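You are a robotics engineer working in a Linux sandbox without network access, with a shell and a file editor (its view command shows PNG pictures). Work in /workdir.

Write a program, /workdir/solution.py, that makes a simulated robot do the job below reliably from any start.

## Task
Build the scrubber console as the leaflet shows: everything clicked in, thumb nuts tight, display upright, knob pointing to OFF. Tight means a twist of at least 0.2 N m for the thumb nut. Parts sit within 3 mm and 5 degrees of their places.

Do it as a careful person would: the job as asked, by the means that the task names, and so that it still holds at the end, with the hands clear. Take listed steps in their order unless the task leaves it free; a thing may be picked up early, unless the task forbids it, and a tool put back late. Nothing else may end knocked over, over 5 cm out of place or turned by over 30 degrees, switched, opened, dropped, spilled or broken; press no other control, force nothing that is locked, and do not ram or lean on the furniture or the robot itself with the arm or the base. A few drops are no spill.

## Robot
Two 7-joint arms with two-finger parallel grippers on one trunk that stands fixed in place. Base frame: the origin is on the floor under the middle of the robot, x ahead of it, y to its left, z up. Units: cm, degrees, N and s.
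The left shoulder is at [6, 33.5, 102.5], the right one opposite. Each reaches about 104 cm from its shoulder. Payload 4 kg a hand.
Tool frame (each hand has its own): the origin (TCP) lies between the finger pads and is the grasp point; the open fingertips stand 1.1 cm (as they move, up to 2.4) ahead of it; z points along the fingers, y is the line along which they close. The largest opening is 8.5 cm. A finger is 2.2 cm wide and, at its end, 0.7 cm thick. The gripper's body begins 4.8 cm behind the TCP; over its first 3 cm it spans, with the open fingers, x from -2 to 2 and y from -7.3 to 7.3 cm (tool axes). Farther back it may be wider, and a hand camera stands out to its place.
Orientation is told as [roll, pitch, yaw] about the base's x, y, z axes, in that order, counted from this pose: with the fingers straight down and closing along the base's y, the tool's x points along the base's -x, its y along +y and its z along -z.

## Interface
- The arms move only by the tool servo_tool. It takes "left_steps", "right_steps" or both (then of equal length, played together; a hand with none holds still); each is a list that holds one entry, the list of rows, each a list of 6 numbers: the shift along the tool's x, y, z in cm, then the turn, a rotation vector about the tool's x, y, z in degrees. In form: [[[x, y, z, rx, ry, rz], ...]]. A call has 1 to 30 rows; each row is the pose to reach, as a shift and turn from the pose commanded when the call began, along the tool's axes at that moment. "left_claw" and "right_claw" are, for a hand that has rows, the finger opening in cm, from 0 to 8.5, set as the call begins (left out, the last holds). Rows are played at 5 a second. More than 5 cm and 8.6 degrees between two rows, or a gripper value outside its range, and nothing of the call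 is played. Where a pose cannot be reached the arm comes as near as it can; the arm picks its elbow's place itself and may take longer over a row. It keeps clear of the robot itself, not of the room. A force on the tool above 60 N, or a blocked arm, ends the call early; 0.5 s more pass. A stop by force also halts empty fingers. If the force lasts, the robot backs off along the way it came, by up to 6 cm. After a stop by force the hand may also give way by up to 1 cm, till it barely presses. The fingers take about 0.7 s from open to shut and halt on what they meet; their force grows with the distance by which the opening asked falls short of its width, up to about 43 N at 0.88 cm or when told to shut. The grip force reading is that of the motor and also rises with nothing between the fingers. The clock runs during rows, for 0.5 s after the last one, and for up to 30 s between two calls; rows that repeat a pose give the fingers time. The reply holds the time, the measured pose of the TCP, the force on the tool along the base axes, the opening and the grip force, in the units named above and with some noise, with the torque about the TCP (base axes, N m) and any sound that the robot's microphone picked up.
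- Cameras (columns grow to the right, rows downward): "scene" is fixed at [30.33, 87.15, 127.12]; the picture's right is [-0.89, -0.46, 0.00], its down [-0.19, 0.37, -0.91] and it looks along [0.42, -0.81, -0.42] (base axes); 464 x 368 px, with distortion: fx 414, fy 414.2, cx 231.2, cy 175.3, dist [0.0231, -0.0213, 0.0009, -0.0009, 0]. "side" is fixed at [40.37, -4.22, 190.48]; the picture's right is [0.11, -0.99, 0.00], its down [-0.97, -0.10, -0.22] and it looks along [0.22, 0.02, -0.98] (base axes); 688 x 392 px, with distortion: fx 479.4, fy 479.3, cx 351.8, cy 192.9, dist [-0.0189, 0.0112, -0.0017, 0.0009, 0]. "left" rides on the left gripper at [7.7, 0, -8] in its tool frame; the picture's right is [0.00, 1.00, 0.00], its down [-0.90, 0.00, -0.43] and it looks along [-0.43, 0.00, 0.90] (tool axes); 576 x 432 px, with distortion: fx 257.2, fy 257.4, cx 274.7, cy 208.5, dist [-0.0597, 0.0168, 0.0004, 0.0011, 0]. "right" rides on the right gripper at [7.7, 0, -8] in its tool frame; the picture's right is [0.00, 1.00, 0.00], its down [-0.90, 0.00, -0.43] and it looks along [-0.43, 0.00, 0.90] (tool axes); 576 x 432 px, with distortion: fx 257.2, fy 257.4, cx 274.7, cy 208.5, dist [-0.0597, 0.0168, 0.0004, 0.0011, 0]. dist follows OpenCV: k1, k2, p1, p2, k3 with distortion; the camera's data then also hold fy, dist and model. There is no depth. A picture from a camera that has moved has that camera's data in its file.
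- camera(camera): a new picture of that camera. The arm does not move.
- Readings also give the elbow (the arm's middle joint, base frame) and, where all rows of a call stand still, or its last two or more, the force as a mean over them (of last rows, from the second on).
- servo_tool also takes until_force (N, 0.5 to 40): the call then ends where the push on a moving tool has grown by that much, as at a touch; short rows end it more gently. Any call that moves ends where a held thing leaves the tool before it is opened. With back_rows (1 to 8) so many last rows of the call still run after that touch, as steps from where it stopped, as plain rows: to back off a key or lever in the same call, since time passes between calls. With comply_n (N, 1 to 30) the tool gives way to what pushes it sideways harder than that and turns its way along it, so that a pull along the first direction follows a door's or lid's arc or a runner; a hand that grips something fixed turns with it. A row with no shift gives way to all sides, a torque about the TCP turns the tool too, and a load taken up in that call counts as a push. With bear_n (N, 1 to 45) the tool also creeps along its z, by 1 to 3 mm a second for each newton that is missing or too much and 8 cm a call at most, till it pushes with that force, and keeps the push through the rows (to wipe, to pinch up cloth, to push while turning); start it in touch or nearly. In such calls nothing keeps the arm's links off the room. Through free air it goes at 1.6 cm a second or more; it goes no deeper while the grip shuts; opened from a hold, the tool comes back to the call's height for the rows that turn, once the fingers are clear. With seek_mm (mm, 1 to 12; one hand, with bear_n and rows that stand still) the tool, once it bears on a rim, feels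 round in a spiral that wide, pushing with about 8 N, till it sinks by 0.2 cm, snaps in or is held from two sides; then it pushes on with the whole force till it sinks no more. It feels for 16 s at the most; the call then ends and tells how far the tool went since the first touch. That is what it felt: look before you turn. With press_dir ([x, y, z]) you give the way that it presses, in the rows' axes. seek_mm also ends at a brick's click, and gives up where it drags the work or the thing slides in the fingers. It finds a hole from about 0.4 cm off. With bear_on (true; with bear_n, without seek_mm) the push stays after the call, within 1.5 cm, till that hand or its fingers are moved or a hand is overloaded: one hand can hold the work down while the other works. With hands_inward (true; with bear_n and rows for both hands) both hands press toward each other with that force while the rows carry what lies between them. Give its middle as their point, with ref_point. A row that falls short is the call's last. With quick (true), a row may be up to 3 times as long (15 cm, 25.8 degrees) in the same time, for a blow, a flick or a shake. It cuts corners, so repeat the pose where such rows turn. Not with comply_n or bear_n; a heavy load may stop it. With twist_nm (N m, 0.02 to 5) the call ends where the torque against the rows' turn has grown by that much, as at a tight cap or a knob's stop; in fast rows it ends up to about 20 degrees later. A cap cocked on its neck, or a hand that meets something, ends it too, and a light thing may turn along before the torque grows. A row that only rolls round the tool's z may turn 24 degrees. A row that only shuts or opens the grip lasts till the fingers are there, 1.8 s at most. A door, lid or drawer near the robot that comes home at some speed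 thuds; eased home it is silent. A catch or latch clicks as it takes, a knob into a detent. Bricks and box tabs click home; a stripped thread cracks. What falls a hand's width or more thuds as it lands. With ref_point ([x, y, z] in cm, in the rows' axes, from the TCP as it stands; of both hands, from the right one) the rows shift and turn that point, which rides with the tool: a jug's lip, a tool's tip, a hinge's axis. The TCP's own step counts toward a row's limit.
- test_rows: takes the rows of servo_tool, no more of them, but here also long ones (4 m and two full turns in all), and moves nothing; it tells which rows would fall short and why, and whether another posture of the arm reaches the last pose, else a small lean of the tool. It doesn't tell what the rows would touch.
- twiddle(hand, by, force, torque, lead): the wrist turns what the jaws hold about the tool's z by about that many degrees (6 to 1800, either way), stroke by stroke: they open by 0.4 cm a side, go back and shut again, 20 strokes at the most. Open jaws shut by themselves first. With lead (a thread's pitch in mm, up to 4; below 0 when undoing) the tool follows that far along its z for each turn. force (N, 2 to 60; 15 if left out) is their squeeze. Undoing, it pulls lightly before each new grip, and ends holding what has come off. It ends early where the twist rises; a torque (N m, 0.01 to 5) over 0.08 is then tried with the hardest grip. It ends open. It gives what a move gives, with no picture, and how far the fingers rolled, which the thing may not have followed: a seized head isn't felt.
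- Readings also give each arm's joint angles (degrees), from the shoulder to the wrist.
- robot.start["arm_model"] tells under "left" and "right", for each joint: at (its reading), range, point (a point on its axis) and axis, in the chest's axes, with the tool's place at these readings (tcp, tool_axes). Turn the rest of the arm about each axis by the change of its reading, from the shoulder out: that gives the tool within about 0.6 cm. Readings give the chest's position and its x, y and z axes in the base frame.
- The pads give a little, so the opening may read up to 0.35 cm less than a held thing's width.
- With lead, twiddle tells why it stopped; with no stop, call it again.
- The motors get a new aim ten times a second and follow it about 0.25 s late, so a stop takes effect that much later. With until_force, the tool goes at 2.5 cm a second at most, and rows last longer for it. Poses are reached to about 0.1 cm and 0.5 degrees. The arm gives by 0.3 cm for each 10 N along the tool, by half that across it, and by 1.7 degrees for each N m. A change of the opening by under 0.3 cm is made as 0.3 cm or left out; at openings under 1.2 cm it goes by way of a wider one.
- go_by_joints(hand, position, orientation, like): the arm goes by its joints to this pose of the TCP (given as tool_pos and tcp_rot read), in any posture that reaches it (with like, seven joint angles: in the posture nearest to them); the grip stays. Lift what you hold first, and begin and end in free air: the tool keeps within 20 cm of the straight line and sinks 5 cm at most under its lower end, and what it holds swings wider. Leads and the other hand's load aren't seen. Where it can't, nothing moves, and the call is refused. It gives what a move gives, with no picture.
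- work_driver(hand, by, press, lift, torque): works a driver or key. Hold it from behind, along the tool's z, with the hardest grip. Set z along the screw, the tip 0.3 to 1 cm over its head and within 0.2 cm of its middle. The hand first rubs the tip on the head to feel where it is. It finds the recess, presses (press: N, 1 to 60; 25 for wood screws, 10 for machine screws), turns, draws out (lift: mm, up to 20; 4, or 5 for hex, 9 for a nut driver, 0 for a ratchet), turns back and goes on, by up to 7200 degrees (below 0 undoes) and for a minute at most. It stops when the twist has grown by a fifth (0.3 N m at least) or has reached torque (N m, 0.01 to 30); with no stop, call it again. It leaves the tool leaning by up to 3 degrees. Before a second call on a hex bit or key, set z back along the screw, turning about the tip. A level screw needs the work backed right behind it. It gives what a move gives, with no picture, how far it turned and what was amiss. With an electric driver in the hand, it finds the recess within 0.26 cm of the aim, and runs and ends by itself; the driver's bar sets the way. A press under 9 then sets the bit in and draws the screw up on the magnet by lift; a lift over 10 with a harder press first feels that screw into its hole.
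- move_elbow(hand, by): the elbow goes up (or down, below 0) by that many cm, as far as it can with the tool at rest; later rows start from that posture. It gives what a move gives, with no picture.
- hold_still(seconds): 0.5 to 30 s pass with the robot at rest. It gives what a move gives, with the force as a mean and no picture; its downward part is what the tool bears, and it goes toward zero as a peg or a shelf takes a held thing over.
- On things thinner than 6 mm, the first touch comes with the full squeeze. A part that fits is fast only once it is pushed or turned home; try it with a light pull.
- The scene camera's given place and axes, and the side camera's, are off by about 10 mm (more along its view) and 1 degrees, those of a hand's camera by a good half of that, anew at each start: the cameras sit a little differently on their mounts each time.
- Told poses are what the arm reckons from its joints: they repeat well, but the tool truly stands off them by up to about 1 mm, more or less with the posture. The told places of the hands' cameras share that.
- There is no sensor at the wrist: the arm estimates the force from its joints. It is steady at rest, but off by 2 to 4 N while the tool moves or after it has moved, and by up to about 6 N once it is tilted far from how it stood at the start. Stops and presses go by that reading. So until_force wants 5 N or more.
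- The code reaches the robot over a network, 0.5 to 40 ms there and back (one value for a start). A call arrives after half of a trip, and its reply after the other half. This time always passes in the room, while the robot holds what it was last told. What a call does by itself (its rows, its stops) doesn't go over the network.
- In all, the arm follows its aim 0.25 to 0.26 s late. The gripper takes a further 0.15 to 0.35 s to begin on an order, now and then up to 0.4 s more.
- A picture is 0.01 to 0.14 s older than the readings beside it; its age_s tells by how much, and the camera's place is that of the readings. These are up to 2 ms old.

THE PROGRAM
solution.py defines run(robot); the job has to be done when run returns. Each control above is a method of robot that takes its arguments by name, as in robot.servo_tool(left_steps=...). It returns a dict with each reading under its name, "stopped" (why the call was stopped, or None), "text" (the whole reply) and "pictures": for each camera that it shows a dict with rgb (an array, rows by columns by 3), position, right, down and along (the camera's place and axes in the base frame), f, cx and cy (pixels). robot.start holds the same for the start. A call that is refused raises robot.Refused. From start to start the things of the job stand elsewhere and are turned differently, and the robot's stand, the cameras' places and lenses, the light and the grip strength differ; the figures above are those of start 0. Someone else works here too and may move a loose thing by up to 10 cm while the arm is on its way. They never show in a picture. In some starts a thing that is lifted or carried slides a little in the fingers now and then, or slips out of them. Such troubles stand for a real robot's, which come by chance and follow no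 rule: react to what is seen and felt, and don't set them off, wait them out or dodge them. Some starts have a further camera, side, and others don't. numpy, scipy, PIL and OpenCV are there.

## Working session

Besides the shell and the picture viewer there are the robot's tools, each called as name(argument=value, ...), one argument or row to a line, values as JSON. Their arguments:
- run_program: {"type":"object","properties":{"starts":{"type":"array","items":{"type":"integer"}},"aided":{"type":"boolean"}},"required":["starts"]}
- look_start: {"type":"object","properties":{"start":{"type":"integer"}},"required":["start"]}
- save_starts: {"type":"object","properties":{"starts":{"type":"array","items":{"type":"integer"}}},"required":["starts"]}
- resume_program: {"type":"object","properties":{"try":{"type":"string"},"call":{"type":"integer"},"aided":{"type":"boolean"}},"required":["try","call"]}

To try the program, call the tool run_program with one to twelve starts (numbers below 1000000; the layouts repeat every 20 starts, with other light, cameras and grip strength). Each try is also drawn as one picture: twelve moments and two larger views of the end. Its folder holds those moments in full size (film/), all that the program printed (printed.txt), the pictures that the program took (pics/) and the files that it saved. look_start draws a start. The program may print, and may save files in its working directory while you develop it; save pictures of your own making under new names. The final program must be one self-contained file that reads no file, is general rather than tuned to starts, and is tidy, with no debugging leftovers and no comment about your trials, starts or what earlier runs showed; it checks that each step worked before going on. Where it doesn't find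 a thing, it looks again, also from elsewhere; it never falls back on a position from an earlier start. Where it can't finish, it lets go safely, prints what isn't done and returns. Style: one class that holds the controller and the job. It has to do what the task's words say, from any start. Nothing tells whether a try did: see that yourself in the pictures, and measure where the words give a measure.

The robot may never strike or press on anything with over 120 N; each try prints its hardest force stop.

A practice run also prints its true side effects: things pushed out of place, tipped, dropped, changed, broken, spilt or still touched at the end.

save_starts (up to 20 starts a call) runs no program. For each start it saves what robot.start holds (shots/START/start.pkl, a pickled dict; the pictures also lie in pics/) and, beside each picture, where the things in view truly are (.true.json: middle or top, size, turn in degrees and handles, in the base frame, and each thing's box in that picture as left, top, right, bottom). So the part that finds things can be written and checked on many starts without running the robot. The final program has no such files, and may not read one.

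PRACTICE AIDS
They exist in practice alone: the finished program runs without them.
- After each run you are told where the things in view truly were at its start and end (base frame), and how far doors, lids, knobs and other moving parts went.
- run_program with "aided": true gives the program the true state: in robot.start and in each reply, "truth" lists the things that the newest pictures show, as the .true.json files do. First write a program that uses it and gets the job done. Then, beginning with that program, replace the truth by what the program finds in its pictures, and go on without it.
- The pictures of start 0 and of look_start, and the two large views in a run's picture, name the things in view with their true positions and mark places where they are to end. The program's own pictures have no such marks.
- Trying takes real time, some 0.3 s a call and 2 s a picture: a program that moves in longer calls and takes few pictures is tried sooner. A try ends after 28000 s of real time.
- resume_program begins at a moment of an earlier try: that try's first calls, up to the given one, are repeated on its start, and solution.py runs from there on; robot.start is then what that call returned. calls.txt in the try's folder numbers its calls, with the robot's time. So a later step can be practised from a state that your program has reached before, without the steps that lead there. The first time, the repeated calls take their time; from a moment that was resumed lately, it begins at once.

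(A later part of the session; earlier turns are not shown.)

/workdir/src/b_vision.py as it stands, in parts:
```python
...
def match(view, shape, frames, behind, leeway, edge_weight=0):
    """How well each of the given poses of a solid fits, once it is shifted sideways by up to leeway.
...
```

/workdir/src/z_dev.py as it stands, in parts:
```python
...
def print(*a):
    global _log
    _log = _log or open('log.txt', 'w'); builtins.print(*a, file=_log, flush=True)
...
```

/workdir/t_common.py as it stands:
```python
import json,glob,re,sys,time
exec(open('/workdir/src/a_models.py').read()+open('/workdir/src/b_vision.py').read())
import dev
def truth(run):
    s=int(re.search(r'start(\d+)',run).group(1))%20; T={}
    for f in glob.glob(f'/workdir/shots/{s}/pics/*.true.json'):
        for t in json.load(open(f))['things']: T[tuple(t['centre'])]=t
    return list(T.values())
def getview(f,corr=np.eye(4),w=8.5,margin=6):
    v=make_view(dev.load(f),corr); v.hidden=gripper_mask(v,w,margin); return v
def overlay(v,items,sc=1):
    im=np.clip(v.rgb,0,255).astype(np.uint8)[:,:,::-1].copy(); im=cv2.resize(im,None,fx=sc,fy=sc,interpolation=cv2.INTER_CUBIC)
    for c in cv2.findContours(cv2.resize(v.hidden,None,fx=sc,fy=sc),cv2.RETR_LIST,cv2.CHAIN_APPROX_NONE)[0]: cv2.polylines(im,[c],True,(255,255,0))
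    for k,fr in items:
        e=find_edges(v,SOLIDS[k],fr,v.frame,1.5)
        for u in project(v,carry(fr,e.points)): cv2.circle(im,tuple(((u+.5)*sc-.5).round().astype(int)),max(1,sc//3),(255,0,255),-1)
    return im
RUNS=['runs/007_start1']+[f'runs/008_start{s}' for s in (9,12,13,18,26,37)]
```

```bash
cd /workdir; cat src/c_job.py
```

```text
# ---------------------------------------------------------------- the job

def grip(width, low, ahead=0.4, headings=range(-90, 91, 10)):
    """A part is gripped where it has this width, from one of the headings.

    The pads' lowest corner is then low over the part's foot and ahead behind its middle.
    """
    return Record(width=width, low=low, ahead=ahead, headings=headings)


def task(kind, carrier, at, z, entry, hold, rests=None):
    """One part to fit. Its seat is at (at, z) on the carrier, and its guide begins entry above that.

    It clicks into the seat, or else the hand leaves it when it rests no higher than this above the seat.
    """
    return Record(kind=kind, shape=SOLIDS[kind], carrier=carrier, seat=pose((*at, z)), entry=entry, grip=hold,
                  rests=rests, frame=None, done=False)


def leaflet():
    tasks = [task('board', 'housing', (0, 0), BOSS_Z, 1.2, grip(3.42, 1.0, 0.7, [0]), rests=0.35)]
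    tasks += [task('relay', 'board', at, 0.5, 0.8, grip(2.8, 1.05, 0.6, (-90, 0, 90))) for at in SOCKETS]
    tasks += [task(colour + ' fuse', 'board', at, 0.5, 0.8, grip(2.2, 1.05, 0.6, [0])) for colour, at in HOLDERS.items()]
    tasks += [task('fascia', 'housing', (0, 0), RIM_Z, 1.6, grip(4.2, 0.72, 0.25), rests=0.4)]
    tasks += [task('nut', 'fascia', at, PLATE, 1.0, grip(2.7, 0.4), rests=0.78) for at in STUDS]
    tasks += [task(colour + ' lens', 'fascia', at, -0.6, 1.2, grip(2.1, 1.35)) for colour, at in LENS_HOLES.items()]
    tasks += [task('display', 'fascia', WINDOW, -0.4, 1.0, grip(3.4, 1.15, 0.0, (-90, 90)), rests=0.78)]
    tasks += [task(colour + ' button', 'fascia', at, -0.6, 1.2, grip(2.9, 1.35)) for colour, at in BUTTON_HOLES.items()]
    tasks += [task('knob', 'fascia', SHAFT, 0.78, 1.22, grip(3.0, 0.4))]
    tasks += [task('stop button', 'fascia', COLLAR, -0.2, 1.9, grip(3.8, 2.5))]
    return tasks


SIDES = {'left': 1, 'right': -1}
OPEN, SPARE = 8.5, 1.0
NUT_TRAVEL, NUT_PITCH = 0.6, 0.1
LOOK_TILT, CARRY_Z = 25.5, 84.5
REACH = ARM_LENGTH - 1.0
UP = np.array([0, 0, 1.0])


class Setback(Exception):
    """A step that went wrong."""


class ConsoleBuilder:
    def __init__(self, robot):
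        self.robot, self.reading = robot, robot.start
        chest, axes = (np.array(robot.start[key]) for key in ('chest position', 'chest axes'))
        self.shoulder = {hand: chest + robot.start['arm_model'][hand]['point'][1] @ axes for hand in SIDES}
        self.mount = {hand: np.eye(4) for hand in SIDES}
        self.aim = {hand: self.tool(hand) for hand in SIDES}
        self.housing = {}
        self.tasks = leaflet()
        self.loose = []
        self.busy = None
        self.held = None
        self.clicked = False

    # ------------------------------------------------------------ moving

    def tool(self, hand):
        frame = pose(self.reading[hand + '_tool_pos'])
        frame[:3, :3] = Rotation.from_euler('xyz', self.reading[hand + '_tcp_rot'], degrees=True).as_matrix()
        return frame @ np.diag([-1.0, 1, -1, 1])

    def width(self, hand):
        return self.reading[hand + '_width']

    def play(self, hand, path, opening=None, **options):
        """Takes the tool through the poses of a path; tells whether it got to the end without a stop."""
        if opening is not None:
            options[hand + '_claw'] = float(opening)
        while path:
            steps = [inverse(self.aim[hand]) @ frame for frame in path[:30]]
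            turns = [np.linalg.norm(turn_of(step)) for step in steps]
            count = next((i for i, turn in enumerate(turns) if turn > 160), len(steps))
            rows = [np.r_[step[:3, 3], turn_of(step)].tolist() for step in steps[:count]]
            self.reading = self.robot.servo_tool(**{hand + '_steps': [rows]}, **options)
            self.clicked |= any(word in self.reading['text'] for word in ('snap', 'click'))
            stopped = self.reading['stopped']
            self.aim[hand] = self.tool(hand) if stopped else path[count - 1]
            if self.held and ('left the tool' in (stopped or '') or self.width(hand) < self.held.width - 0.7):
                raise Setback('it has left the fingers')
            if stopped:
                return False
            path = path[count:]
        return True

    def move(self, hand, *goals, step=4.5, turn=7.5, wait=0, rest=1, **options):
        """Moves along straight lines through the goals, with rows at rest before and after."""
        path = [self.aim[hand]]
        for goal in goals:
            start = path[-1]
            change = inverse(start) @ goal
            shift, swing = change[:3, 3], turn_of(change)
            count = int(max(np.linalg.norm(shift) / step, np.linalg.norm(swing) / turn)) + 1
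            path += [start @ pose(shift * share, swing * share) for share in np.arange(1, count + 1) / count]
        return self.play(hand, path[:1] * wait + path[1:] + path[-1:] * rest, **options)

    def set_fingers(self, hand, opening):
        self.play(hand, [self.aim[hand]], opening)

    def slack(self, hand, tool):
        """How much further the arm could stretch than this pose asks."""
        return REACH - np.linalg.norm(carry(tool, (0, 0, -WRIST_BACK)) - self.shoulder[hand])

    def within_reach(self, hand, tool):
        """The pose, drawn back towards the shoulder if it is too far out."""
        back = (self.shoulder[hand] - tool[:3, 3]) * (1, 1, 0)
        return shifted(tool, back / np.linalg.norm(back) * max(0, -1.1 * self.slack(hand, tool)))

    def travel(self, hand, goal, hang=3.0, **options):
        """Goes up, across and down to a pose; hang is how far the fingers or their load reach below the TCP."""
        if self.busy not in (None, hand):
            self.park(self.busy)
        self.busy = hand
        here = self.aim[hand]
        ways = [self.within_reach(hand, shifted(end, UP * (CARRY_Z + hang - end[2, 3]))) if end[2, 3] < CARRY_Z + hang
                else end for end in (here, goal)]
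        if not self.move(hand, *ways, goal, rest=2, **options):
            raise Setback(f'the {hand} hand was stopped on its way: {self.reading["stopped"]}')
        self.settle(hand)

    def settle(self, hand):
        """In free air, mends the reckoning of the commanded pose; the joints' friction hides small errors."""
        error = inverse(self.aim[hand]) @ self.tool(hand)
        share = 0.3 if np.linalg.norm(error[:3, 3]) < 0.15 else 1.0
        self.aim[hand] = self.aim[hand] @ pose(share * error[:3, 3], share * turn_of(error))

    def park(self, hand):
        self.busy = None
        self.travel(hand, shifted(attitude(0, LOOK_TILT), (50, 45 * SIDES[hand], 100)))
        self.busy = None

    def turn_hands_out(self):
        """Turns both hands so that their cameras face away from the robot."""
        for hand, side in SIDES.items():
            way = side * np.sign(self.reading[hand + '_joint angles'][6])
            self.move(hand, *[shifted(attitude(180 + turn * way, 0), (50, 40 * side, 102)) for turn in (60, 180)])

    # ------------------------------------------------------------ looking

    def look(self, hand):
        view = make_view(self.robot.camera(camera=hand)['pictures'][hand], self.mount[hand])
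        view.hidden = gripper_mask(view, self.width(hand), 3 if hand in self.housing else 16)
        return view

    def look_from(self, hand, x, y, z, heading=0, tilt=LOOK_TILT):
        """A view with the camera at a place; y and the heading are mirrored for the right hand."""
        side = SIDES[hand]
        tool = attitude(heading * side, tilt) @ pose(-CAMERA_ON_TOOL[:3, 3])
        self.travel(hand, self.within_reach(hand, shifted(tool, (x, y * side, z))), opening=OPEN)
        return self.look(hand)

    def find_bearings(self, hand):
        """Finds the housing and, from it, how this hand's camera truly sits."""
        views, sightings = [], []
        for place in ((73, 0, 100, 10), (76, 3, 96, -70), (66, 3, 104, -20, 45), (78, 6, 99, -25, 12),
                      (72, 8, 108, 0), (74, -4, 104, -40, 35), (68, 0, 110, 20, 30)):
            view = self.look_from(hand, *place)
            sighting = find_housing(view)
            if sighting is not None:
                views.append(view)
                sightings.append(sighting)
            if len(views) >= 4:
                mount, housing, share = calibrate(views, sightings)
                if share > 0.8:
                    self.mount[hand], self.housing[hand] = mount, housing
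                    return
        raise Setback('the housing is not found')

    def wanted(self):
        return [t.kind for t in self.tasks if not t.done]

    def notice(self, hand, view):
        """Notes the loose parts in a view in place of what was known of them, and returns them."""
        hide(view, JIG, self.housing[hand])
        found = spot(view, self.wanted())
        self.loose = found + [part for part in self.loose
                              if not any(overlap(part, new) for new in found) and not vacant(view, part)]
        return found

    def forget(self, part):
        self.loose = [other for other in self.loose if other is not part]

    def survey(self, hand):
        for place in ((56, 12, 104), (56, 36, 104), (76, 38, 104)):
            self.notice(hand, self.look_from(hand, *place))

    # ------------------------------------------------------------ planning

    def carrier_frame(self, hand, kind):
        if kind == 'housing':
            return self.housing[hand]
        return self.housing[hand] @ next(t.frame for t in self.tasks if t.kind == kind)

    def obstacles(self, hand, but=None):
        housing = self.housing[hand]
        things = [(housing, WALLS), (housing, JIG.blocks[:1])]
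        things += [(housing @ t.frame, t.shape.blocks) for t in self.tasks if t.frame is not None]
        things += [(part.frame, SOLIDS[part.kind].blocks) for part in self.loose if part is not but]
        return [(frame, [b for b in blocks if b.z1 > b.z0]) for frame, blocks in things]

    def room(self, tool, points, obstacles):
        """The gaps between the gripper's points and the obstacles near it."""
        points = carry(tool, points)
        return np.array([gap for frame, blocks in obstacles
                         if np.linalg.norm(frame[:2, 3] - tool[:2, 3]) < 12 + blocks[0].outline.half.max()
                         for gap in gaps(points, frame, blocks)] + [9])

    def cost(self, hand, tool, points, obstacles):
        """How poor a pose of the tool is to work in; it is infinite out of reach."""
        slack = min(self.slack(hand, shifted(tool, UP * z)) for z in (0, 4))
        if slack < 0:
            return np.inf
        outward = tool[:2, 3] - self.shoulder[hand][:2]
        aside = wrap(yaw_of(tool) - np.degrees(np.arctan2(outward[1], outward[0])))
        room = self.room(tool, points, obstacles)
        crowding = np.sum(20 * np.maximum(0.15 - room, 0) + 3 * np.maximum(0.9 - room, 0))
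        return crowding + 0.5 * max(0, 1.5 - slack) + (aside / 80) ** 2

    def plan_fitting(self, hand, task, hold):
        """The best way for a part that is held like this to come to its seat: its cost and its pose on the seat."""
        seat = self.carrier_frame(hand, task.carrier) @ task.seat
        if task.kind == 'display':
            ways = [(0.1 * lean, pose((0, 0, 0.7), (lean, 0, 0)) @ pose((0, 0, -0.5))) for lean in range(11)]
        elif task.shape.symmetry:
            ways = [(0, np.eye(4))]
        else:
            ways = [(0, pose(turn=(0, 0, heading - yaw_of(seat @ inverse(hold))))) for heading in range(-80, 81, 10)]
        points, obstacles = gripper_points(task.grip.width + SPARE), self.obstacles(hand)
        return min(((extra + self.cost(hand, seat @ way @ inverse(hold), points, obstacles), way) for extra, way in ways),
                   key=lambda option: option[0])

    def plan_grasp(self, task, part):
        """The hand for a part, and its pose in the part's frame."""
        points, options = gripper_points(task.grip.width + SPARE), []
        for hand in SIDES:
            obstacles = self.obstacles(hand, but=part)
            for tilt in range(12, 41, 4):
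                fitting = None
                for heading in task.grip.headings:
                    grasp = grip_pose(task.grip, heading, tilt)
                    if fitting is None or task.shape.symmetry:
                        fitting = self.plan_fitting(hand, task, inverse(grasp))[0]
                    if fitting < np.inf:
                        cost = fitting + self.cost(hand, part.frame @ grasp, points, obstacles)
                        options.append((cost + ((tilt - 18) / 16) ** 2 + 0.2 * (hand != self.busy), hand, grasp))
        cost, hand, grasp = min(options, key=lambda option: option[0], default=(np.inf, None, None))
        if cost == np.inf:
            raise Setback('it is out of reach')
        return hand, grasp

    # ------------------------------------------------------------ taking a part

    def locate(self, kind):
        for hand in [None, *SIDES]:
            if hand:
                self.survey(hand)
            parts = [part for part in self.loose if part.kind == kind]
            if parts:
                return max(parts, key=lambda part: part.fit * part.clear * part.seen)
        raise Setback('it is not found')

    def square_up(self, hand, part):
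        """Turns a part's frame, as far as the part looks the same, towards the way it will sit."""
        off = wrap(yaw_of(part.frame) - yaw_of(self.housing[hand]))
        keep = wrap(off, part.symmetry) if part.symmetry else 0
        part.frame = part.frame @ pose(turn=(0, 0, keep - off))

    def approach(self, task):
        """Brings a hand over a part of the task's kind and measures the part from there."""
        part = self.locate(task.kind)
        for _ in range(6):
            part.symmetry = task.shape.symmetry
            self.square_up('left', part)
            hand, grasp = self.plan_grasp(task, part)
            self.travel(hand, self.within_reach(hand, shifted(part.frame @ grasp, UP * 5.5)), opening=OPEN)
            view = self.look(hand)
            self.forget(part)
            seen = [p for p in self.notice(hand, view) if p.kind == task.kind]
            if not seen:
                part = self.locate(task.kind)
                continue
            before, part = part, min(seen, key=lambda p: np.linalg.norm(p.frame[:2, 3] - part.frame[:2, 3]))
            part.symmetry = task.shape.symmetry
            self.square_up(hand, part)
            spread = (0.3, 0.3, 0.01, 0.01, 0.01, 8 if task.shape.symmetry else 0.01)
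            part.frame, share = refine(view, task.shape, part.frame, spread, (5, 3, 2, 1.5) if task.shape.radius > 4 else (3, 2, 1.5))
            change = inverse(before.frame) @ part.frame
            if np.linalg.norm(change[:2, 3]) < 1.0 and abs(yaw_of(change)) < 15 and self.slack(hand, part.frame @ grasp) > -0.5:
                return hand, part, grasp
        raise Setback('it is not where it was seen')

    def take(self, task):
        """Grips a part of the task's kind and notes how it sits in the fingers."""
        hand, part, grasp = self.approach(task)
        goal, width = part.frame @ grasp, task.grip.width
        self.move(hand, shifted(goal, UP * (task.shape.size[2] - task.grip.low + 1.0)), opening=width + SPARE, rest=3)
        if not self.move(hand, goal, step=0.4, until_force=8):
            raise Setback('the fingers met something')
        self.set_fingers(hand, 0)
        if abs(self.width(hand) - width + 0.05) > 0.3:
            self.set_fingers(hand, width + SPARE)
            raise Setback('the fingers did not get hold of it')
        self.forget(part)
        self.held = Record(part=part, width=width, hold=inverse(self.tool(hand)) @ part.frame)
        return hand

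    def release(self, hand):
        width, self.held = self.held.width, None
        self.set_fingers(hand, width + SPARE)
        self.move(hand, shifted(self.aim[hand], UP * 4), step=1)

    def put_down(self, hand, frame):
        """Sets the held part down on the bench in this pose."""
        part, goal = self.held.part, frame @ inverse(self.held.hold)
        self.move(hand, shifted(self.aim[hand], UP * 2), step=0.5, rest=0)
        self.travel(hand, shifted(goal, UP * 1.5), goal[2, 3] - BENCH_Z)
        self.move(hand, shifted(goal, -UP), step=0.2, until_force=6, rest=0)
        self.ease_off(hand, goal)
        self.release(hand)
        part.frame = frame
        self.loose.append(part)

    def let_go(self):
        """After a setback, frees the hand: what it still holds goes back to where it was taken from."""
        hand = self.busy
        if self.held and self.width(hand) > self.held.width - 0.7:
            try:
                return self.put_down(hand, self.held.part.frame)
            except Setback as trouble:
                print(f'Not put back: {trouble}.')
        if self.held:
            self.release(hand)

    # ------------------------------------------------------------ fitting a part

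    def measure_carrier(self, hand, task, view):
        """The pose of a task's seat as a view shows it."""
        for t in self.tasks:
            if t.frame is not None and t.carrier == task.carrier:
                hide(view, t.shape, self.housing[hand] @ t.frame)
        expected = self.carrier_frame(hand, task.carrier)
        frame, share = refine(view, SOLIDS[task.carrier], expected, (0.1, 0.1, 0.03, 0.03, 0.03, 0.3))
        return (frame if share > 0.4 else expected) @ task.seat

    def sight(self, hand, task):
        """From one picture, mends the held part's pose in the fingers and returns the pose of its seat."""
        view, tool = self.look(hand), self.tool(hand)
        spread = (0.2, 0.2, 0.03, 0.5, 0.5, 1 if task.shape.symmetry else 0.01)
        frame, share = refine(view, task.shape, tool @ self.held.hold, spread)
        self.held.hold = inverse(tool) @ frame
        hide(view, task.shape, frame)
        return self.measure_carrier(hand, task, view)

    def line_up(self, hand, task):
        """Brings the held part just over its seat. Returns the seat and the tool's pose for it."""
        way = self.plan_fitting(hand, task, self.held.hold)[1]
        goal = self.carrier_frame(hand, task.carrier) @ task.seat @ way @ inverse(self.held.hold)
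        hover = shifted(goal, UP * (task.entry + 1.5))
        self.move(hand, shifted(self.aim[hand], UP * 1.5), step=0.5, rest=0)
        if np.linalg.norm(self.aim[hand][:2, 3] - hover[:2, 3]) > 1:
            self.travel(hand, hover, inverse(self.held.hold)[2, 3])
        else:
            self.move(hand, hover, step=0.5, rest=2)
        for _ in range(2):
            seat = self.sight(hand, task)
            goal = seat @ way @ inverse(self.held.hold)
            self.move(hand, shifted(goal, UP * (task.entry + 0.4)), step=0.5, rest=2)
        return seat, goal

    def press(self, hand, goal, most):
        """Lowers the tool to the goal and presses on, step by step, till a click is heard; tells whether it was.

        The stretched arm bends under the load, so it is driven a little inwards and turned against that.
        Well short of the goal it presses only lightly.
        """
        back = (self.shoulder[hand] - goal[:3, 3]) * (1, 1, 0)
        back /= np.linalg.norm(back)
        self.clicked = False
        self.move(hand, shifted(goal, -0.4 * UP), step=0.15, until_force=6, rest=0)
        for _ in range(12):
            limit = most if self.tool(hand)[2, 3] - goal[2, 3] < 0.8 else min(most, 12)
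            more = min(7, limit + 1 - self.reading[hand + '_ft_force'][2])
            if self.clicked or more < 2:
                break
            turn = turn_of(goal @ inverse(self.tool(hand))) + 0.09 * more * np.cross(back, UP)
            aim = pose(turn=turn) @ self.aim[hand]
            aim[:3, 3] = self.aim[hand][:3, 3] + 0.08 * more * (0.24 * back - UP)
            if not self.move(hand, aim, step=0.2):
                break
        self.ease_off(hand, goal)
        return self.clicked

    def ease_off(self, hand, goal):
        """Takes the load off without moving the tool."""
        self.move(hand, shifted(goal, UP * (self.tool(hand)[2, 3] - goal[2, 3])), step=0.6)

    def place(self, task):
        """Takes a part, puts it into its seat and lets go of it."""
        hand = self.take(task)
        for _ in range(2):
            seat, goal = self.line_up(hand, task)
            clicked = self.press(hand, goal, 8 if task.rests else 32)
            if clicked or (task.rests and (self.tool(hand) @ self.held.hold - seat)[2, 3] < task.rests):
                task.frame = inverse(self.housing[hand]) @ self.carrier_frame(hand, task.carrier) @ task.seat
                return self.release(hand)
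        raise Setback('it does not go into its seat')

    def inspect(self, hand):
        """A view of the console from above."""
        return self.look_from(hand, 75, 0, 99, -15)

    def follow_housing(self, hand, view):
        """The housing has a little play in its jig."""
        frame, share = refine(view, SOLIDS['housing'], self.housing[hand], (0.2, 0.2, 0.02, 0.02, 0.02, 0.5))
        if share > 0.6:
            change = frame @ inverse(self.housing[hand])
            self.housing = {side: change @ self.housing[side] for side in SIDES}

    def check_seat(self, hand, task):
        """Makes sure that a part which only lies in its place does lie there."""
        seat = self.housing[hand] @ task.frame
        frame, share = refine(self.inspect(hand), task.shape, seat, (0.3, 0.3, 0.15, 2, 2, 2), (5, 3, 2, 1.5))
        error = inverse(seat) @ frame
        print('check', error[:3, 3], turn_of(error), share)
        if share < 0.5 or np.linalg.norm(error[:3, 3]) > 0.5 or np.linalg.norm(turn_of(error)) > 2.5:
            raise Setback('it does not lie in its place')

    def press_home(self, hand, task):
        """Presses on the middle of a part with the shut fingertips."""
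        goal = self.housing[hand] @ task.frame @ grip_pose(grip(0, task.shape.size[2], 0), -20 * SIDES[hand], 24)
        self.travel(hand, shifted(goal, UP * 1.5), opening=0)
        clicked = self.press(hand, goal, 32)
        self.move(hand, shifted(goal, UP * 3), step=0.6)
        if not clicked:
            raise Setback('it does not click in')

    def tighten(self, task):
        """Screws a nut down its stud, stroke by stroke, till the twist rises; then on till the fingers slip."""
        hand = max(SIDES, key=lambda side: SIDES[side] * (self.housing[side] @ task.frame)[1, 3])
        seat, wide = self.housing[hand] @ task.frame, task.grip.width + SPARE
        turned = stops = 0

        def grasp(heading):
            return shifted(seat @ grip_pose(task.grip, heading, 20), UP * max(0, NUT_TRAVEL - NUT_PITCH * turned / 360))

        def heading():
            return yaw_of(inverse(seat) @ self.aim[hand]) - 90

        def sweep(end):
            return [grasp(h) for h in np.linspace(heading(), end, int(abs(end - heading()) / 8) + 2)]

        def stroke(**options):
            self.play(hand, [self.aim[hand]] * 2 + sweep(first), wide)
            self.set_fingers(hand, 0)
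            if abs(self.width(hand) - task.grip.width) > 0.4:
                self.set_fingers(hand, wide)
                raise Setback('it is not on its stud')
            return self.play(hand, sweep(last), **options)
        headings = [h for h in range(-90, 91, 5) if self.slack(hand, grasp(h)) > 0.3]
        first, last, middle = max(headings), min(headings), np.mean(headings)
        self.travel(hand, self.within_reach(hand, shifted(grasp(middle), UP * 3)), opening=wide)
        seat = self.measure_carrier(hand, task, self.look(hand))
        self.move(hand, grasp(middle), step=0.4)
        while stops < 2 and turned < 8 * 360:
            free = stroke(twist_nm=0.22)
            turned += first - heading()
            stops = 0 if free or turned < 4.5 * 360 else stops + 1
            print('turned', round(turned), stops)
        for _ in range(2):
            stroke()
        self.set_fingers(hand, wide)
        self.move(hand, shifted(grasp(last), UP * 3), step=1)
        if stops < 2:
            raise Setback('it does not come tight')

    def fit(self, task):
        """Fits one part, with fresh tries after a setback."""
        if task.kind == 'fascia':
            self.follow_housing(self.busy, self.inspect(self.busy))
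        for _ in range(5):
            try:
                self.place(task)
                if task.carrier == 'housing':
                    self.check_seat(self.busy, task)
                elif task.kind == 'nut':
                    self.tighten(task)
                elif task.kind == 'display':
                    self.press_home(self.busy, task)
                task.done = True
                return
            except Setback as trouble:
                print(f'The {task.kind}: {trouble}.')
                task.frame = None
                self.let_go()

    def prepare(self):
        self.turn_hands_out()
        for hand in SIDES:
            self.find_bearings(hand)
            self.survey(hand)
```

```bash
cd /workdir; cat src/z_dev.py; cat lg.sh; cat exp.py
```

```text
import pickle, os, time, json, re
np.set_printoptions(suppress=True, precision=2, linewidth=200)
import builtins
_log = None
def print(*a):
    global _log
    _log = _log or open('log.txt', 'w'); builtins.print(*a, file=_log, flush=True)
def _f(T): return f'{T[:3,3].round(2)} yaw {yaw_of(T):.1f} lean {lean_of(T):.1f}'
NAMES = {'board': 'relay board', 'fascia': 'console fascia', 'relay': 'plug-in relay', 'fuse': 'cartridge fuse', 'nut': 'thumb nut', 'lens': 'signal lens', 'display': 'hour display', 'button': 'push button', 'knob': 'water knob', 'stop button': 'stop button'}
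class Spy:
    def __init__(self, robot, n=0): self.r, self.n, self.start, self.Refused, self.truth, self.last = robot, n, robot.start, robot.Refused, None, None
    def __getattr__(self, name):
        def call(**kw):
            out = getattr(self.r, name)(**kw); self.n += 1; self.last = name
            if name == 'camera':
                tr = out.get('truth'); self.truth = tr.get('things', tr) if isinstance(tr, dict) else tr
            h = next((h for h in SIDES if h + '_steps' in kw), kw.get('hand'))
            if h and name != 'test_rows':
                extra = [l for l in out['text'].split('\n') if l and not re.match(r'(clock|left_|right_|chest|(left|right) joints allow)', l)]
                extra = [re.sub(r'; the commanded pose.*|\((left|right) hand\)', '', l).replace('the force on the tool changed by as much as was asked', 'force') for l in extra if not l.startswith('stops so far')]
                rows = kw.get(h + '_steps', [[[]]])[0]
                o = {k.replace(h + '_', ''): (np.round(v, 2).tolist()) for k, v in kw.items() if not k.endswith('steps') and k not in ('hand', 'press_dir')}
                print(f" #{self.n} {out['clock']} {h[0]} {len(rows)}r {o} -> {out[h+'_tool_pos']} F{out[h+'_ft_force']} M{out[h+'_moment']} w{out[h+'_width']} {extra or ''}")
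            return out
        return call
STATE = ('aim', 'mount', 'housing', 'loose', 'busy')
class Dev(ConsoleBuilder):
    watch = None
    def save(self, **more):
        if self.robot.last == 'camera': self.set_fingers(self.busy, 8.5)
        pickle.dump(dict({k: getattr(self, k) for k in STATE}, tasks=[(t.done, t.frame) for t in self.tasks], shoulder=self.shoulder, **more), open(f'state_{self.robot.n}.pkl', 'wb'))
        print('STATE', self.robot.n)
    def load(self, f):
        d = pickle.load(open(f, 'rb'))
        for k in STATE + ('shoulder',): setattr(self, k, d[k])
        for t, (a, b) in zip(self.tasks, d['tasks']): t.done, t.frame = a, b
        return d
    def true(self, kind, near=None):
        name = NAMES.get(kind) or NAMES[kind.split()[-1]]
        l = [x for x in self.robot.truth or [] if x['name'] == name]
        if near is not None: l = sorted(l, key=lambda x: np.linalg.norm(np.array(x['centre']) - near))[:1]
        return [(x['centre'], x['yaw'], x['tilt']) for x in l]
    def plan_grasp(self, task, part):
        t0 = time.time(); hand, g = super().plan_grasp(task, part)
        print('plan', task.kind, _f(part.frame), hand, f'head {yaw_of(part.frame @ g):.0f} tilt {180 - lean_of(g):.0f} room {self.room(part.frame @ g, gripper_points(task.grip.width + SPARE), self.obstacles(hand, part)).min():.2f} {time.time() - t0:.1f}s')
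        return hand, g
    def approach(self, task):
        hand, part, g = super().approach(task)
        print('close', task.kind, _f(part.frame), 'true', self.true(task.kind, part.frame[:3, 3]))
        return hand, part, g
    def look(self, hand):
        self.view = super().look(hand); return self.view
    def snap(self, hand, **more):
        v = self.view
        pickle.dump(dict(hand=hand, told=v.told, frame=v.frame, lens=v.lens, dist=v.dist, rgb=v.rgb.astype(np.float16), width=self.width(hand), truth=self.robot.truth,
                         housing=self.housing[hand], frames=[t.frame for t in self.tasks], **more), open(f'snap_{self.robot.n:03d}.pkl', 'wb'))
    def show(self, name, items):
        v = self.view; sc = 2
        im = cv2.resize(np.clip(v.rgb, 0, 255).astype(np.uint8)[:, :, ::-1], None, fx=sc, fy=sc, interpolation=cv2.INTER_CUBIC).copy()
        for i, (sh, fr) in enumerate(items):
            v2 = Record(**{**vars(v), 'hidden': gripper_mask(v, self.width(self.busy), 3)}) if i == 0 else v
            e = find_edges(v2, sh, fr, v.frame, 1.5)
            for u in project(v, carry(fr, e.points)): cv2.circle(im, tuple(((u + .5) * sc - .5).round().astype(int)), 1, ((255, 0, 255), (0, 255, 255))[i % 2], -1)
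        cv2.imwrite(f'ov_{self.robot.n:03d}_{name.replace(" ", "_")}.jpg', im)
    def sight(self, hand, task):
        hold = self.held.hold
        seat = super().sight(hand, task); T = self.tool(hand); P = T @ self.held.hold
        v = Record(**{**vars(self.view), 'hidden': gripper_mask(self.view, self.width(hand), 3)})
        share = refine(v, task.shape, P, [0.001] * 6, (1.5,))[1]
        mid = carry(P, (0, 0, task.shape.size[2] / 2))
        print('sight', task.kind, 'mid', mid, f'yaw {yaw_of(P):.1f} lean {lean_of(P):.1f}', 'moved', (P - T @ hold)[:3, 3], f'share {share:.2f}', 'true', self.true(task.kind, mid), 'seat off', (seat - self.carrier_frame(hand, task.carrier) @ task.seat)[:3, 3])
        pickle.dump(dict(kind=task.kind, hand=hand, told=self.view.told, frame=self.view.frame, lens=v.lens, dist=v.dist, rgb=v.rgb.astype(np.float16), width=self.width(hand), tool=T, hold=hold, true=self.true(task.kind, mid), seat=seat), open(f'sight_{self.robot.n:03d}.pkl', 'wb'))
        self.show(task.kind, [(task.shape, P), (SOLIDS[task.carrier], seat @ inverse(task.seat))])
        self.watch = seat
        return seat
    def play(self, hand, path, *a, **k):
        r = super().play(hand, path, *a, **k)
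        if self.watch is not None and self.held:
            rel = inverse(self.watch) @ self.tool(hand) @ self.held.hold
            if rel[2, 3] < 2.5: print('      rel', rel[:3, 3], turn_of(rel))
        return r
    def tighten(self, task):
        if CFG.get('tighten', 1): super().tighten(task)
    def let_go(self):
        hand, held = self.busy, self.held
        lost = held and self.width(hand) < held.width - 0.7
        at = self.tool(hand)[:3, 3]
        super().let_go()
        if lost and CFG.get('stats'):
            print('LOST', held.part.kind, 'from', held.part.frame[:3, 3], 'at', at)
            for place in ((np.clip(at[0], 56, 80), at[1] * SIDES[hand], 100), (75, 0, 99, -15), (60, 5, 104)):
                self.look_from(hand, *place); print('  TRUE', self.true(held.part.kind))
    def fit(self, task):
        print('=====', task.kind); self.watch = None
        super().fit(task); self.save()
        if not task.done: print('FAILED', task.kind)
CFG = json.load(open('/workdir/cfg.json'))
def run(robot):
    cfg = CFG
    if 'arm_model' not in robot.start: robot.start['arm_model'] = pickle.load(open('/workdir/shots/0/start.pkl', 'rb'))['arm_model']
    b = Dev(Spy(robot))
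    if robot.start['clock'] > 0:
        b.robot.n = int(re.search(r'state_(\d+)', cfg['state']).group(1)); b.load('/workdir/runs/' + cfg['state'])
    else:
        b.prepare(); b.save()
        for p in b.loose: print(p.kind, _f(p.frame))
    if cfg['upto'] < 0: return exec(open('/workdir/exp.py').read(), dict(globals(), b=b, robot=b.robot))
    for i, t in enumerate(b.tasks[:cfg['upto']]):
        if not t.done and i not in cfg.get('skip', []):
            b.fit(t)
            if not t.done and t.carrier == 'housing': return
#!/bin/sh
# compact log: lg.sh run [from-pattern]
sed -n "/${2:-=====}/,\$p" /workdir/runs/$1/log.txt | python -c "
import sys,re
for l in sys.stdin:
    l=l.rstrip()
    if l.startswith('      rel'): sys.stdout.write(' | '+re.sub(r' +',' ',l.strip())); continue
    l=re.sub(r'M\[[^]]*\] ','',l) if '$M'=='' else l
    l=re.sub(r\"[{}',]\",'',l); l=re.sub(r' +',' ',l)
    sys.stdout.write('\n'+l[:${W:-200}])
print()"
start = int(os.getcwd().split('start')[-1]); rng = np.random.default_rng(start)
def drop(task, share):
    print('=====', task.kind)
    try:
        hand = b.take(task)
    except Setback as e:
        print('take failed', e); b.let_go(); return
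    b.look(hand); b.snap(hand, what='grip', kind=task.kind, hold=b.held.hold, tool=b.tool(hand))
    way = b.plan_fitting(hand, task, b.held.hold)[1]
    goal = b.carrier_frame(hand, task.carrier) @ task.seat @ way @ inverse(b.held.hold)
    hang = inverse(b.held.hold)[2, 3]
    a, c = [b.within_reach(hand, shifted(e, UP * (CARRY_Z + hang - e[2, 3]))) for e in (b.aim[hand], goal)]
    ch = inverse(a) @ c
    at = lambda s: a @ pose(ch[:3, 3] * s, turn_of(ch) * s)
    try:
        b.move(hand, shifted(b.aim[hand], UP * 1.5), step=0.5, rest=0)
        b.move(hand, a, at(share), rest=0)
    except Setback as e:
        print('LOST', e)
    src = b.held.part.frame; w = b.held.width; b.held = None
    p0 = (b.tool(hand) @ inverse(inverse(b.tool(hand))) )[:3, 3] if 0 else b.tool(hand)[:3, 3]
    b.move(hand, c, opening=w + 1, rest=3)
    robot.camera(camera='scene'); tr = b.true(task.kind)
    b.look_from(hand, np.clip(p0[0] + 2, 56, 78), p0[1] * SIDES[hand], 102); b.snap(hand, what='far', kind=task.kind, p0=p0); tr += b.true(task.kind)
    old = [q.frame[:2, 3] for q in b.loose if q.kind == task.kind] if task.kind in ('relay', 'nut') else [q.frame[:2, 3] for q in b.loose if q.kind.split()[-1] == task.kind.split()[-1] and q.kind != 'stop button' or q.kind == task.kind]
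    old += seen
    tr = [t for t in tr if all(np.linalg.norm(np.array(t[0][:2]) - o) > 0.9 for o in old)]
    print('DROP', task.kind, 'from', src[:3, 3], 'at', p0, '->', tr[:1])
    if tr:
        x, y, z = tr[0][0]; seen.append(np.array([x, y]))
        if z > 70:
            for k, (h, tl, dz, back) in enumerate(((0, 25.5, 17, 0), (-50, 45, 14, 5))):
                if task.shape.radius > 6: dz += 8
                b.look_from(hand, x - back * np.cos(np.radians(h)), (y - back * np.sin(np.radians(h)) * SIDES[hand]) * SIDES[hand], max(z + dz, 97 if abs(y) < 22 and x > 60 else 93), h, tl); b.snap(hand, what='near', kind=task.kind, p0=p0, at=tr[0])
seen = []
T = b.tasks
if start % 2:
    b.fit(T[0])
    for i in (1, 2, 3, 4, 5): drop(T[i], rng.uniform(0, 0.9))
    T[6].frame = T[6].seat
    for i in (7, 9, 11, 12, 13, 15, 16): drop(T[i], rng.uniform(0, 0.2))
    T[6].frame = None
    drop(T[6], rng.uniform(0, 0.6))
else:
    for t in T[:6]: t.frame = None
    b.busy = b.busy or 'right'
    b.fit(T[6])
    for i in range(7, 17): drop(T[i], rng.uniform(0, 0.9))
    for t in T[:1]: t.frame = t.seat
    for i in (1, 3, 4): drop(T[i], rng.uniform(0, 0.2))
    drop(T[0], rng.uniform(0, 0.3))
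```

View /workdir/start0/pics/000_side.png

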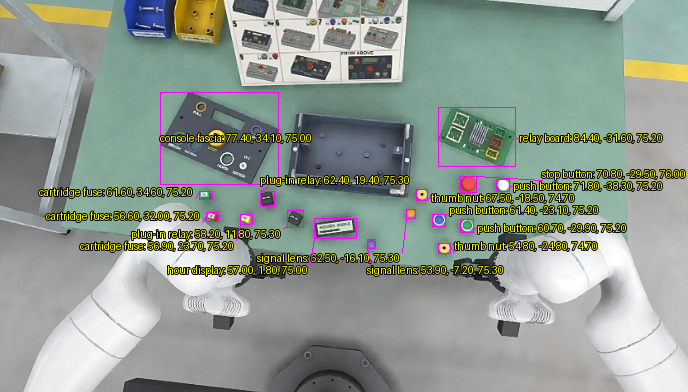

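```bash
cd /workdir; grep -h '^sight' runs/023_*/log.txt | python -c "
import sys,re,collections,numpy as np
d=collections.defaultdict(list)
for l in sys.stdin:
    k=re.match(r'sight (.*?) mid',l).group(1); d[k].append(float(re.search(r'share ([\d.]+)',l).group(1)))
for k,v in d.items(): print(k,len(v),np.round(np.percentile(v,[0,10,50,90]),2))
"; grep -n "JIG\|WALLS" src_bak_1020/a_models.py; cat t_sl.py | head -50; grep -h 'left the' runs/02[3]_*/log.txt | cut -c1-260; cat t_fall2.py
```

```text
board 22 [0.76 0.79 0.8  0.85]
relay 48 [0.06 0.21 0.39 0.59]
yellow fuse 22 [0.68 0.73 0.83 0.9 ]
red fuse 22 [0.67 0.7  0.84 0.9 ]
green fuse 22 [0.6  0.72 0.84 0.9 ]
fascia 20 [0.1  0.26 0.86 0.89]
nut 40 [0.35 0.46 0.61 0.69]
purple lens 18 [0.47 0.55 0.84 0.96]
orange lens 18 [0.56 0.66 0.78 0.94]
display 38 [0.45 0.73 0.91 0.97]
white button 18 [0.52 0.59 0.7  0.73]
blue button 18 [0.67 0.7  0.76 0.82]
green button 18 [0.56 0.57 0.72 0.82]
knob 18 [0.63 0.76 0.9  1.  ]
stop button 18 [0.41 0.48 0.6  0.74]
145:JIG = solid('slate', [block(oblong(31, 20), 0, 2.6, 'slate'), block(oblong(26, 16), 0, RIM_Z, 'slate')], 360)
146:WALLS = [block(oblong(*size), 0, RIM_Z, 'rim') for side in (-1, 1)
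148:WALLS += [block(disc(0.3, *at), 0, STUD_TOP, 'chrome') for at in STUDS] + [block(oblong(26, 16), 0, BOSS_Z, 'rim')]
import glob,pickle,sys,numpy as np
exec(open('/workdir/t_common.py').read())
np.set_printoptions(suppress=True,precision=2)
for f in sorted(glob.glob(sys.argv[1]+'/sight_*.pkl')):
    d=pickle.load(open(f,'rb'))
    if not d['true']: continue
    sh=SOLIDS[d['kind']]; P=d['tool']@d['hold']; mid=carry(P,(0,0,sh.size[2]/2))
    c,yaw,tilt=d['true'][0]; e=np.array(c)-mid
    dy=wrap(yaw-yaw_of(P)) if sh.symmetry else 0
    if np.linalg.norm(e)>0.25 or abs(tilt-lean_of(P))>1.5 or abs(dy)>2.5:
        print(f[9:],d['kind'],'err(tool)',d['tool'][:3,:3].T@e,'base',e,'dyaw %.1f'%dy,'tilt',tilt,'w',d['width'])
 #167 266.5 l 16r {'until_force': 6} -> [76.03, 0.03, 84.59] F[0.3, -1.9, 0.7] M[0.18, 0.04, 0.01] w2.11 ['stopped in row 4 : the held thing left the tool']
The fascia: it has left the fingers.
 #162 260.0 l 14r {} -> [77.56, 5.19, 87.93] F[-0.4, 4.0, -2.6] M[-0.4, -0.09, -0.01] w0.0 ['stopped in row 10 : the held thing left the tool']
The fascia: it has left the fingers.
 #199 317.6 r 10r {} -> [74.05, -18.13, 87.63] F[-0.8, 1.0, -0.7] M[-0.32, -0.17, 0.03] w0.0 ['heard: thud', 'stopped in row 6 : the held thing left the tool']
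The nut: it has left the fingers.
 #41 79.3 r 14r {} -> [82.09, -26.82, 88.16] F[0.2, -1.6, -0.9] M[0.18, 0.0, -0.01] w0.0 ['stopped in row 4 : the held thing left the tool']
The board: it has left the fingers.
import sys
exec(open('/workdir/t_fall.py').read().split("if __name__")[0])
import os
def gather():
  out=[]
  for r,c in cases():
    kind=c[0]['kind']; sh=SOLIDS[kind]
    if len(c)<4 or sh.radius>6: continue
    ds=c[1:]; ts=[true(d,kind,np.array(ds[-1]['at'][0])) for d in ds]; t=ts[-1]
    if t is None: continue
    keep=[d for d,q in zip(ds,ts) if q and np.linalg.norm(np.array(q['centre'])-t['centre'])<0.15]
    if len(keep)<2 or t['centre'][0]>90: continue
    for d in keep:
        d['things']=[x for x in d['things'] if x[0] is not SOLIDS['fascia' if int(r.split('start')[-1])%2 else 'board']]
        d['v'].behind=unexplained(d['v'],d['things']); d['rgb']=None
    out.append((r[14:],kind,t,[d['v'] for d in keep]))
  return out
C=[c for c in gather() if re.search(sys.argv[1],c[1])]
for par in eval(sys.argv[2]):
    P.update(par); rows=[]; n=0; es=[]
    for r,kind,t,V in C:
        for v in V: v.misfits.pop('edges',None)
        sh=SOLIDS[kind]; fr,fit,ways=examine(V,[v.behind for v in V],sh,np.array(t['centre'])+(0.3,-0.3,0.4))
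        by={}
        for w in ways: k=round(lean_of(w[0].frame)); by[k]=max(by.get(k,-9),sum(m.area for m in w))
        top=sorted(by.items(),key=lambda a:-a[1]); err=middle_of(sh,fr)-t['centre']
        bad=abs(lean_of(fr)-t['tilt'])>25 or np.linalg.norm(err[:2])>0.4; n+=bad
        if not bad: es.append(err)
        if bad or len(sys.argv)>3: rows.append(f"  {r} {kind} z{t['centre'][2]} {t['tilt']}->{lean_of(fr):.0f} ({top[1][0]}:{top[1][1]/top[0][1]:.2f}) e{np.linalg.norm(err):.1f} f{fit:.2f}"+(' BAD' if bad else ''))
    print(par,'bad',n,'of',len(C),'mean',np.mean(es,0),'sd',np.std(es,0)); print('\n'.join(rows))
```

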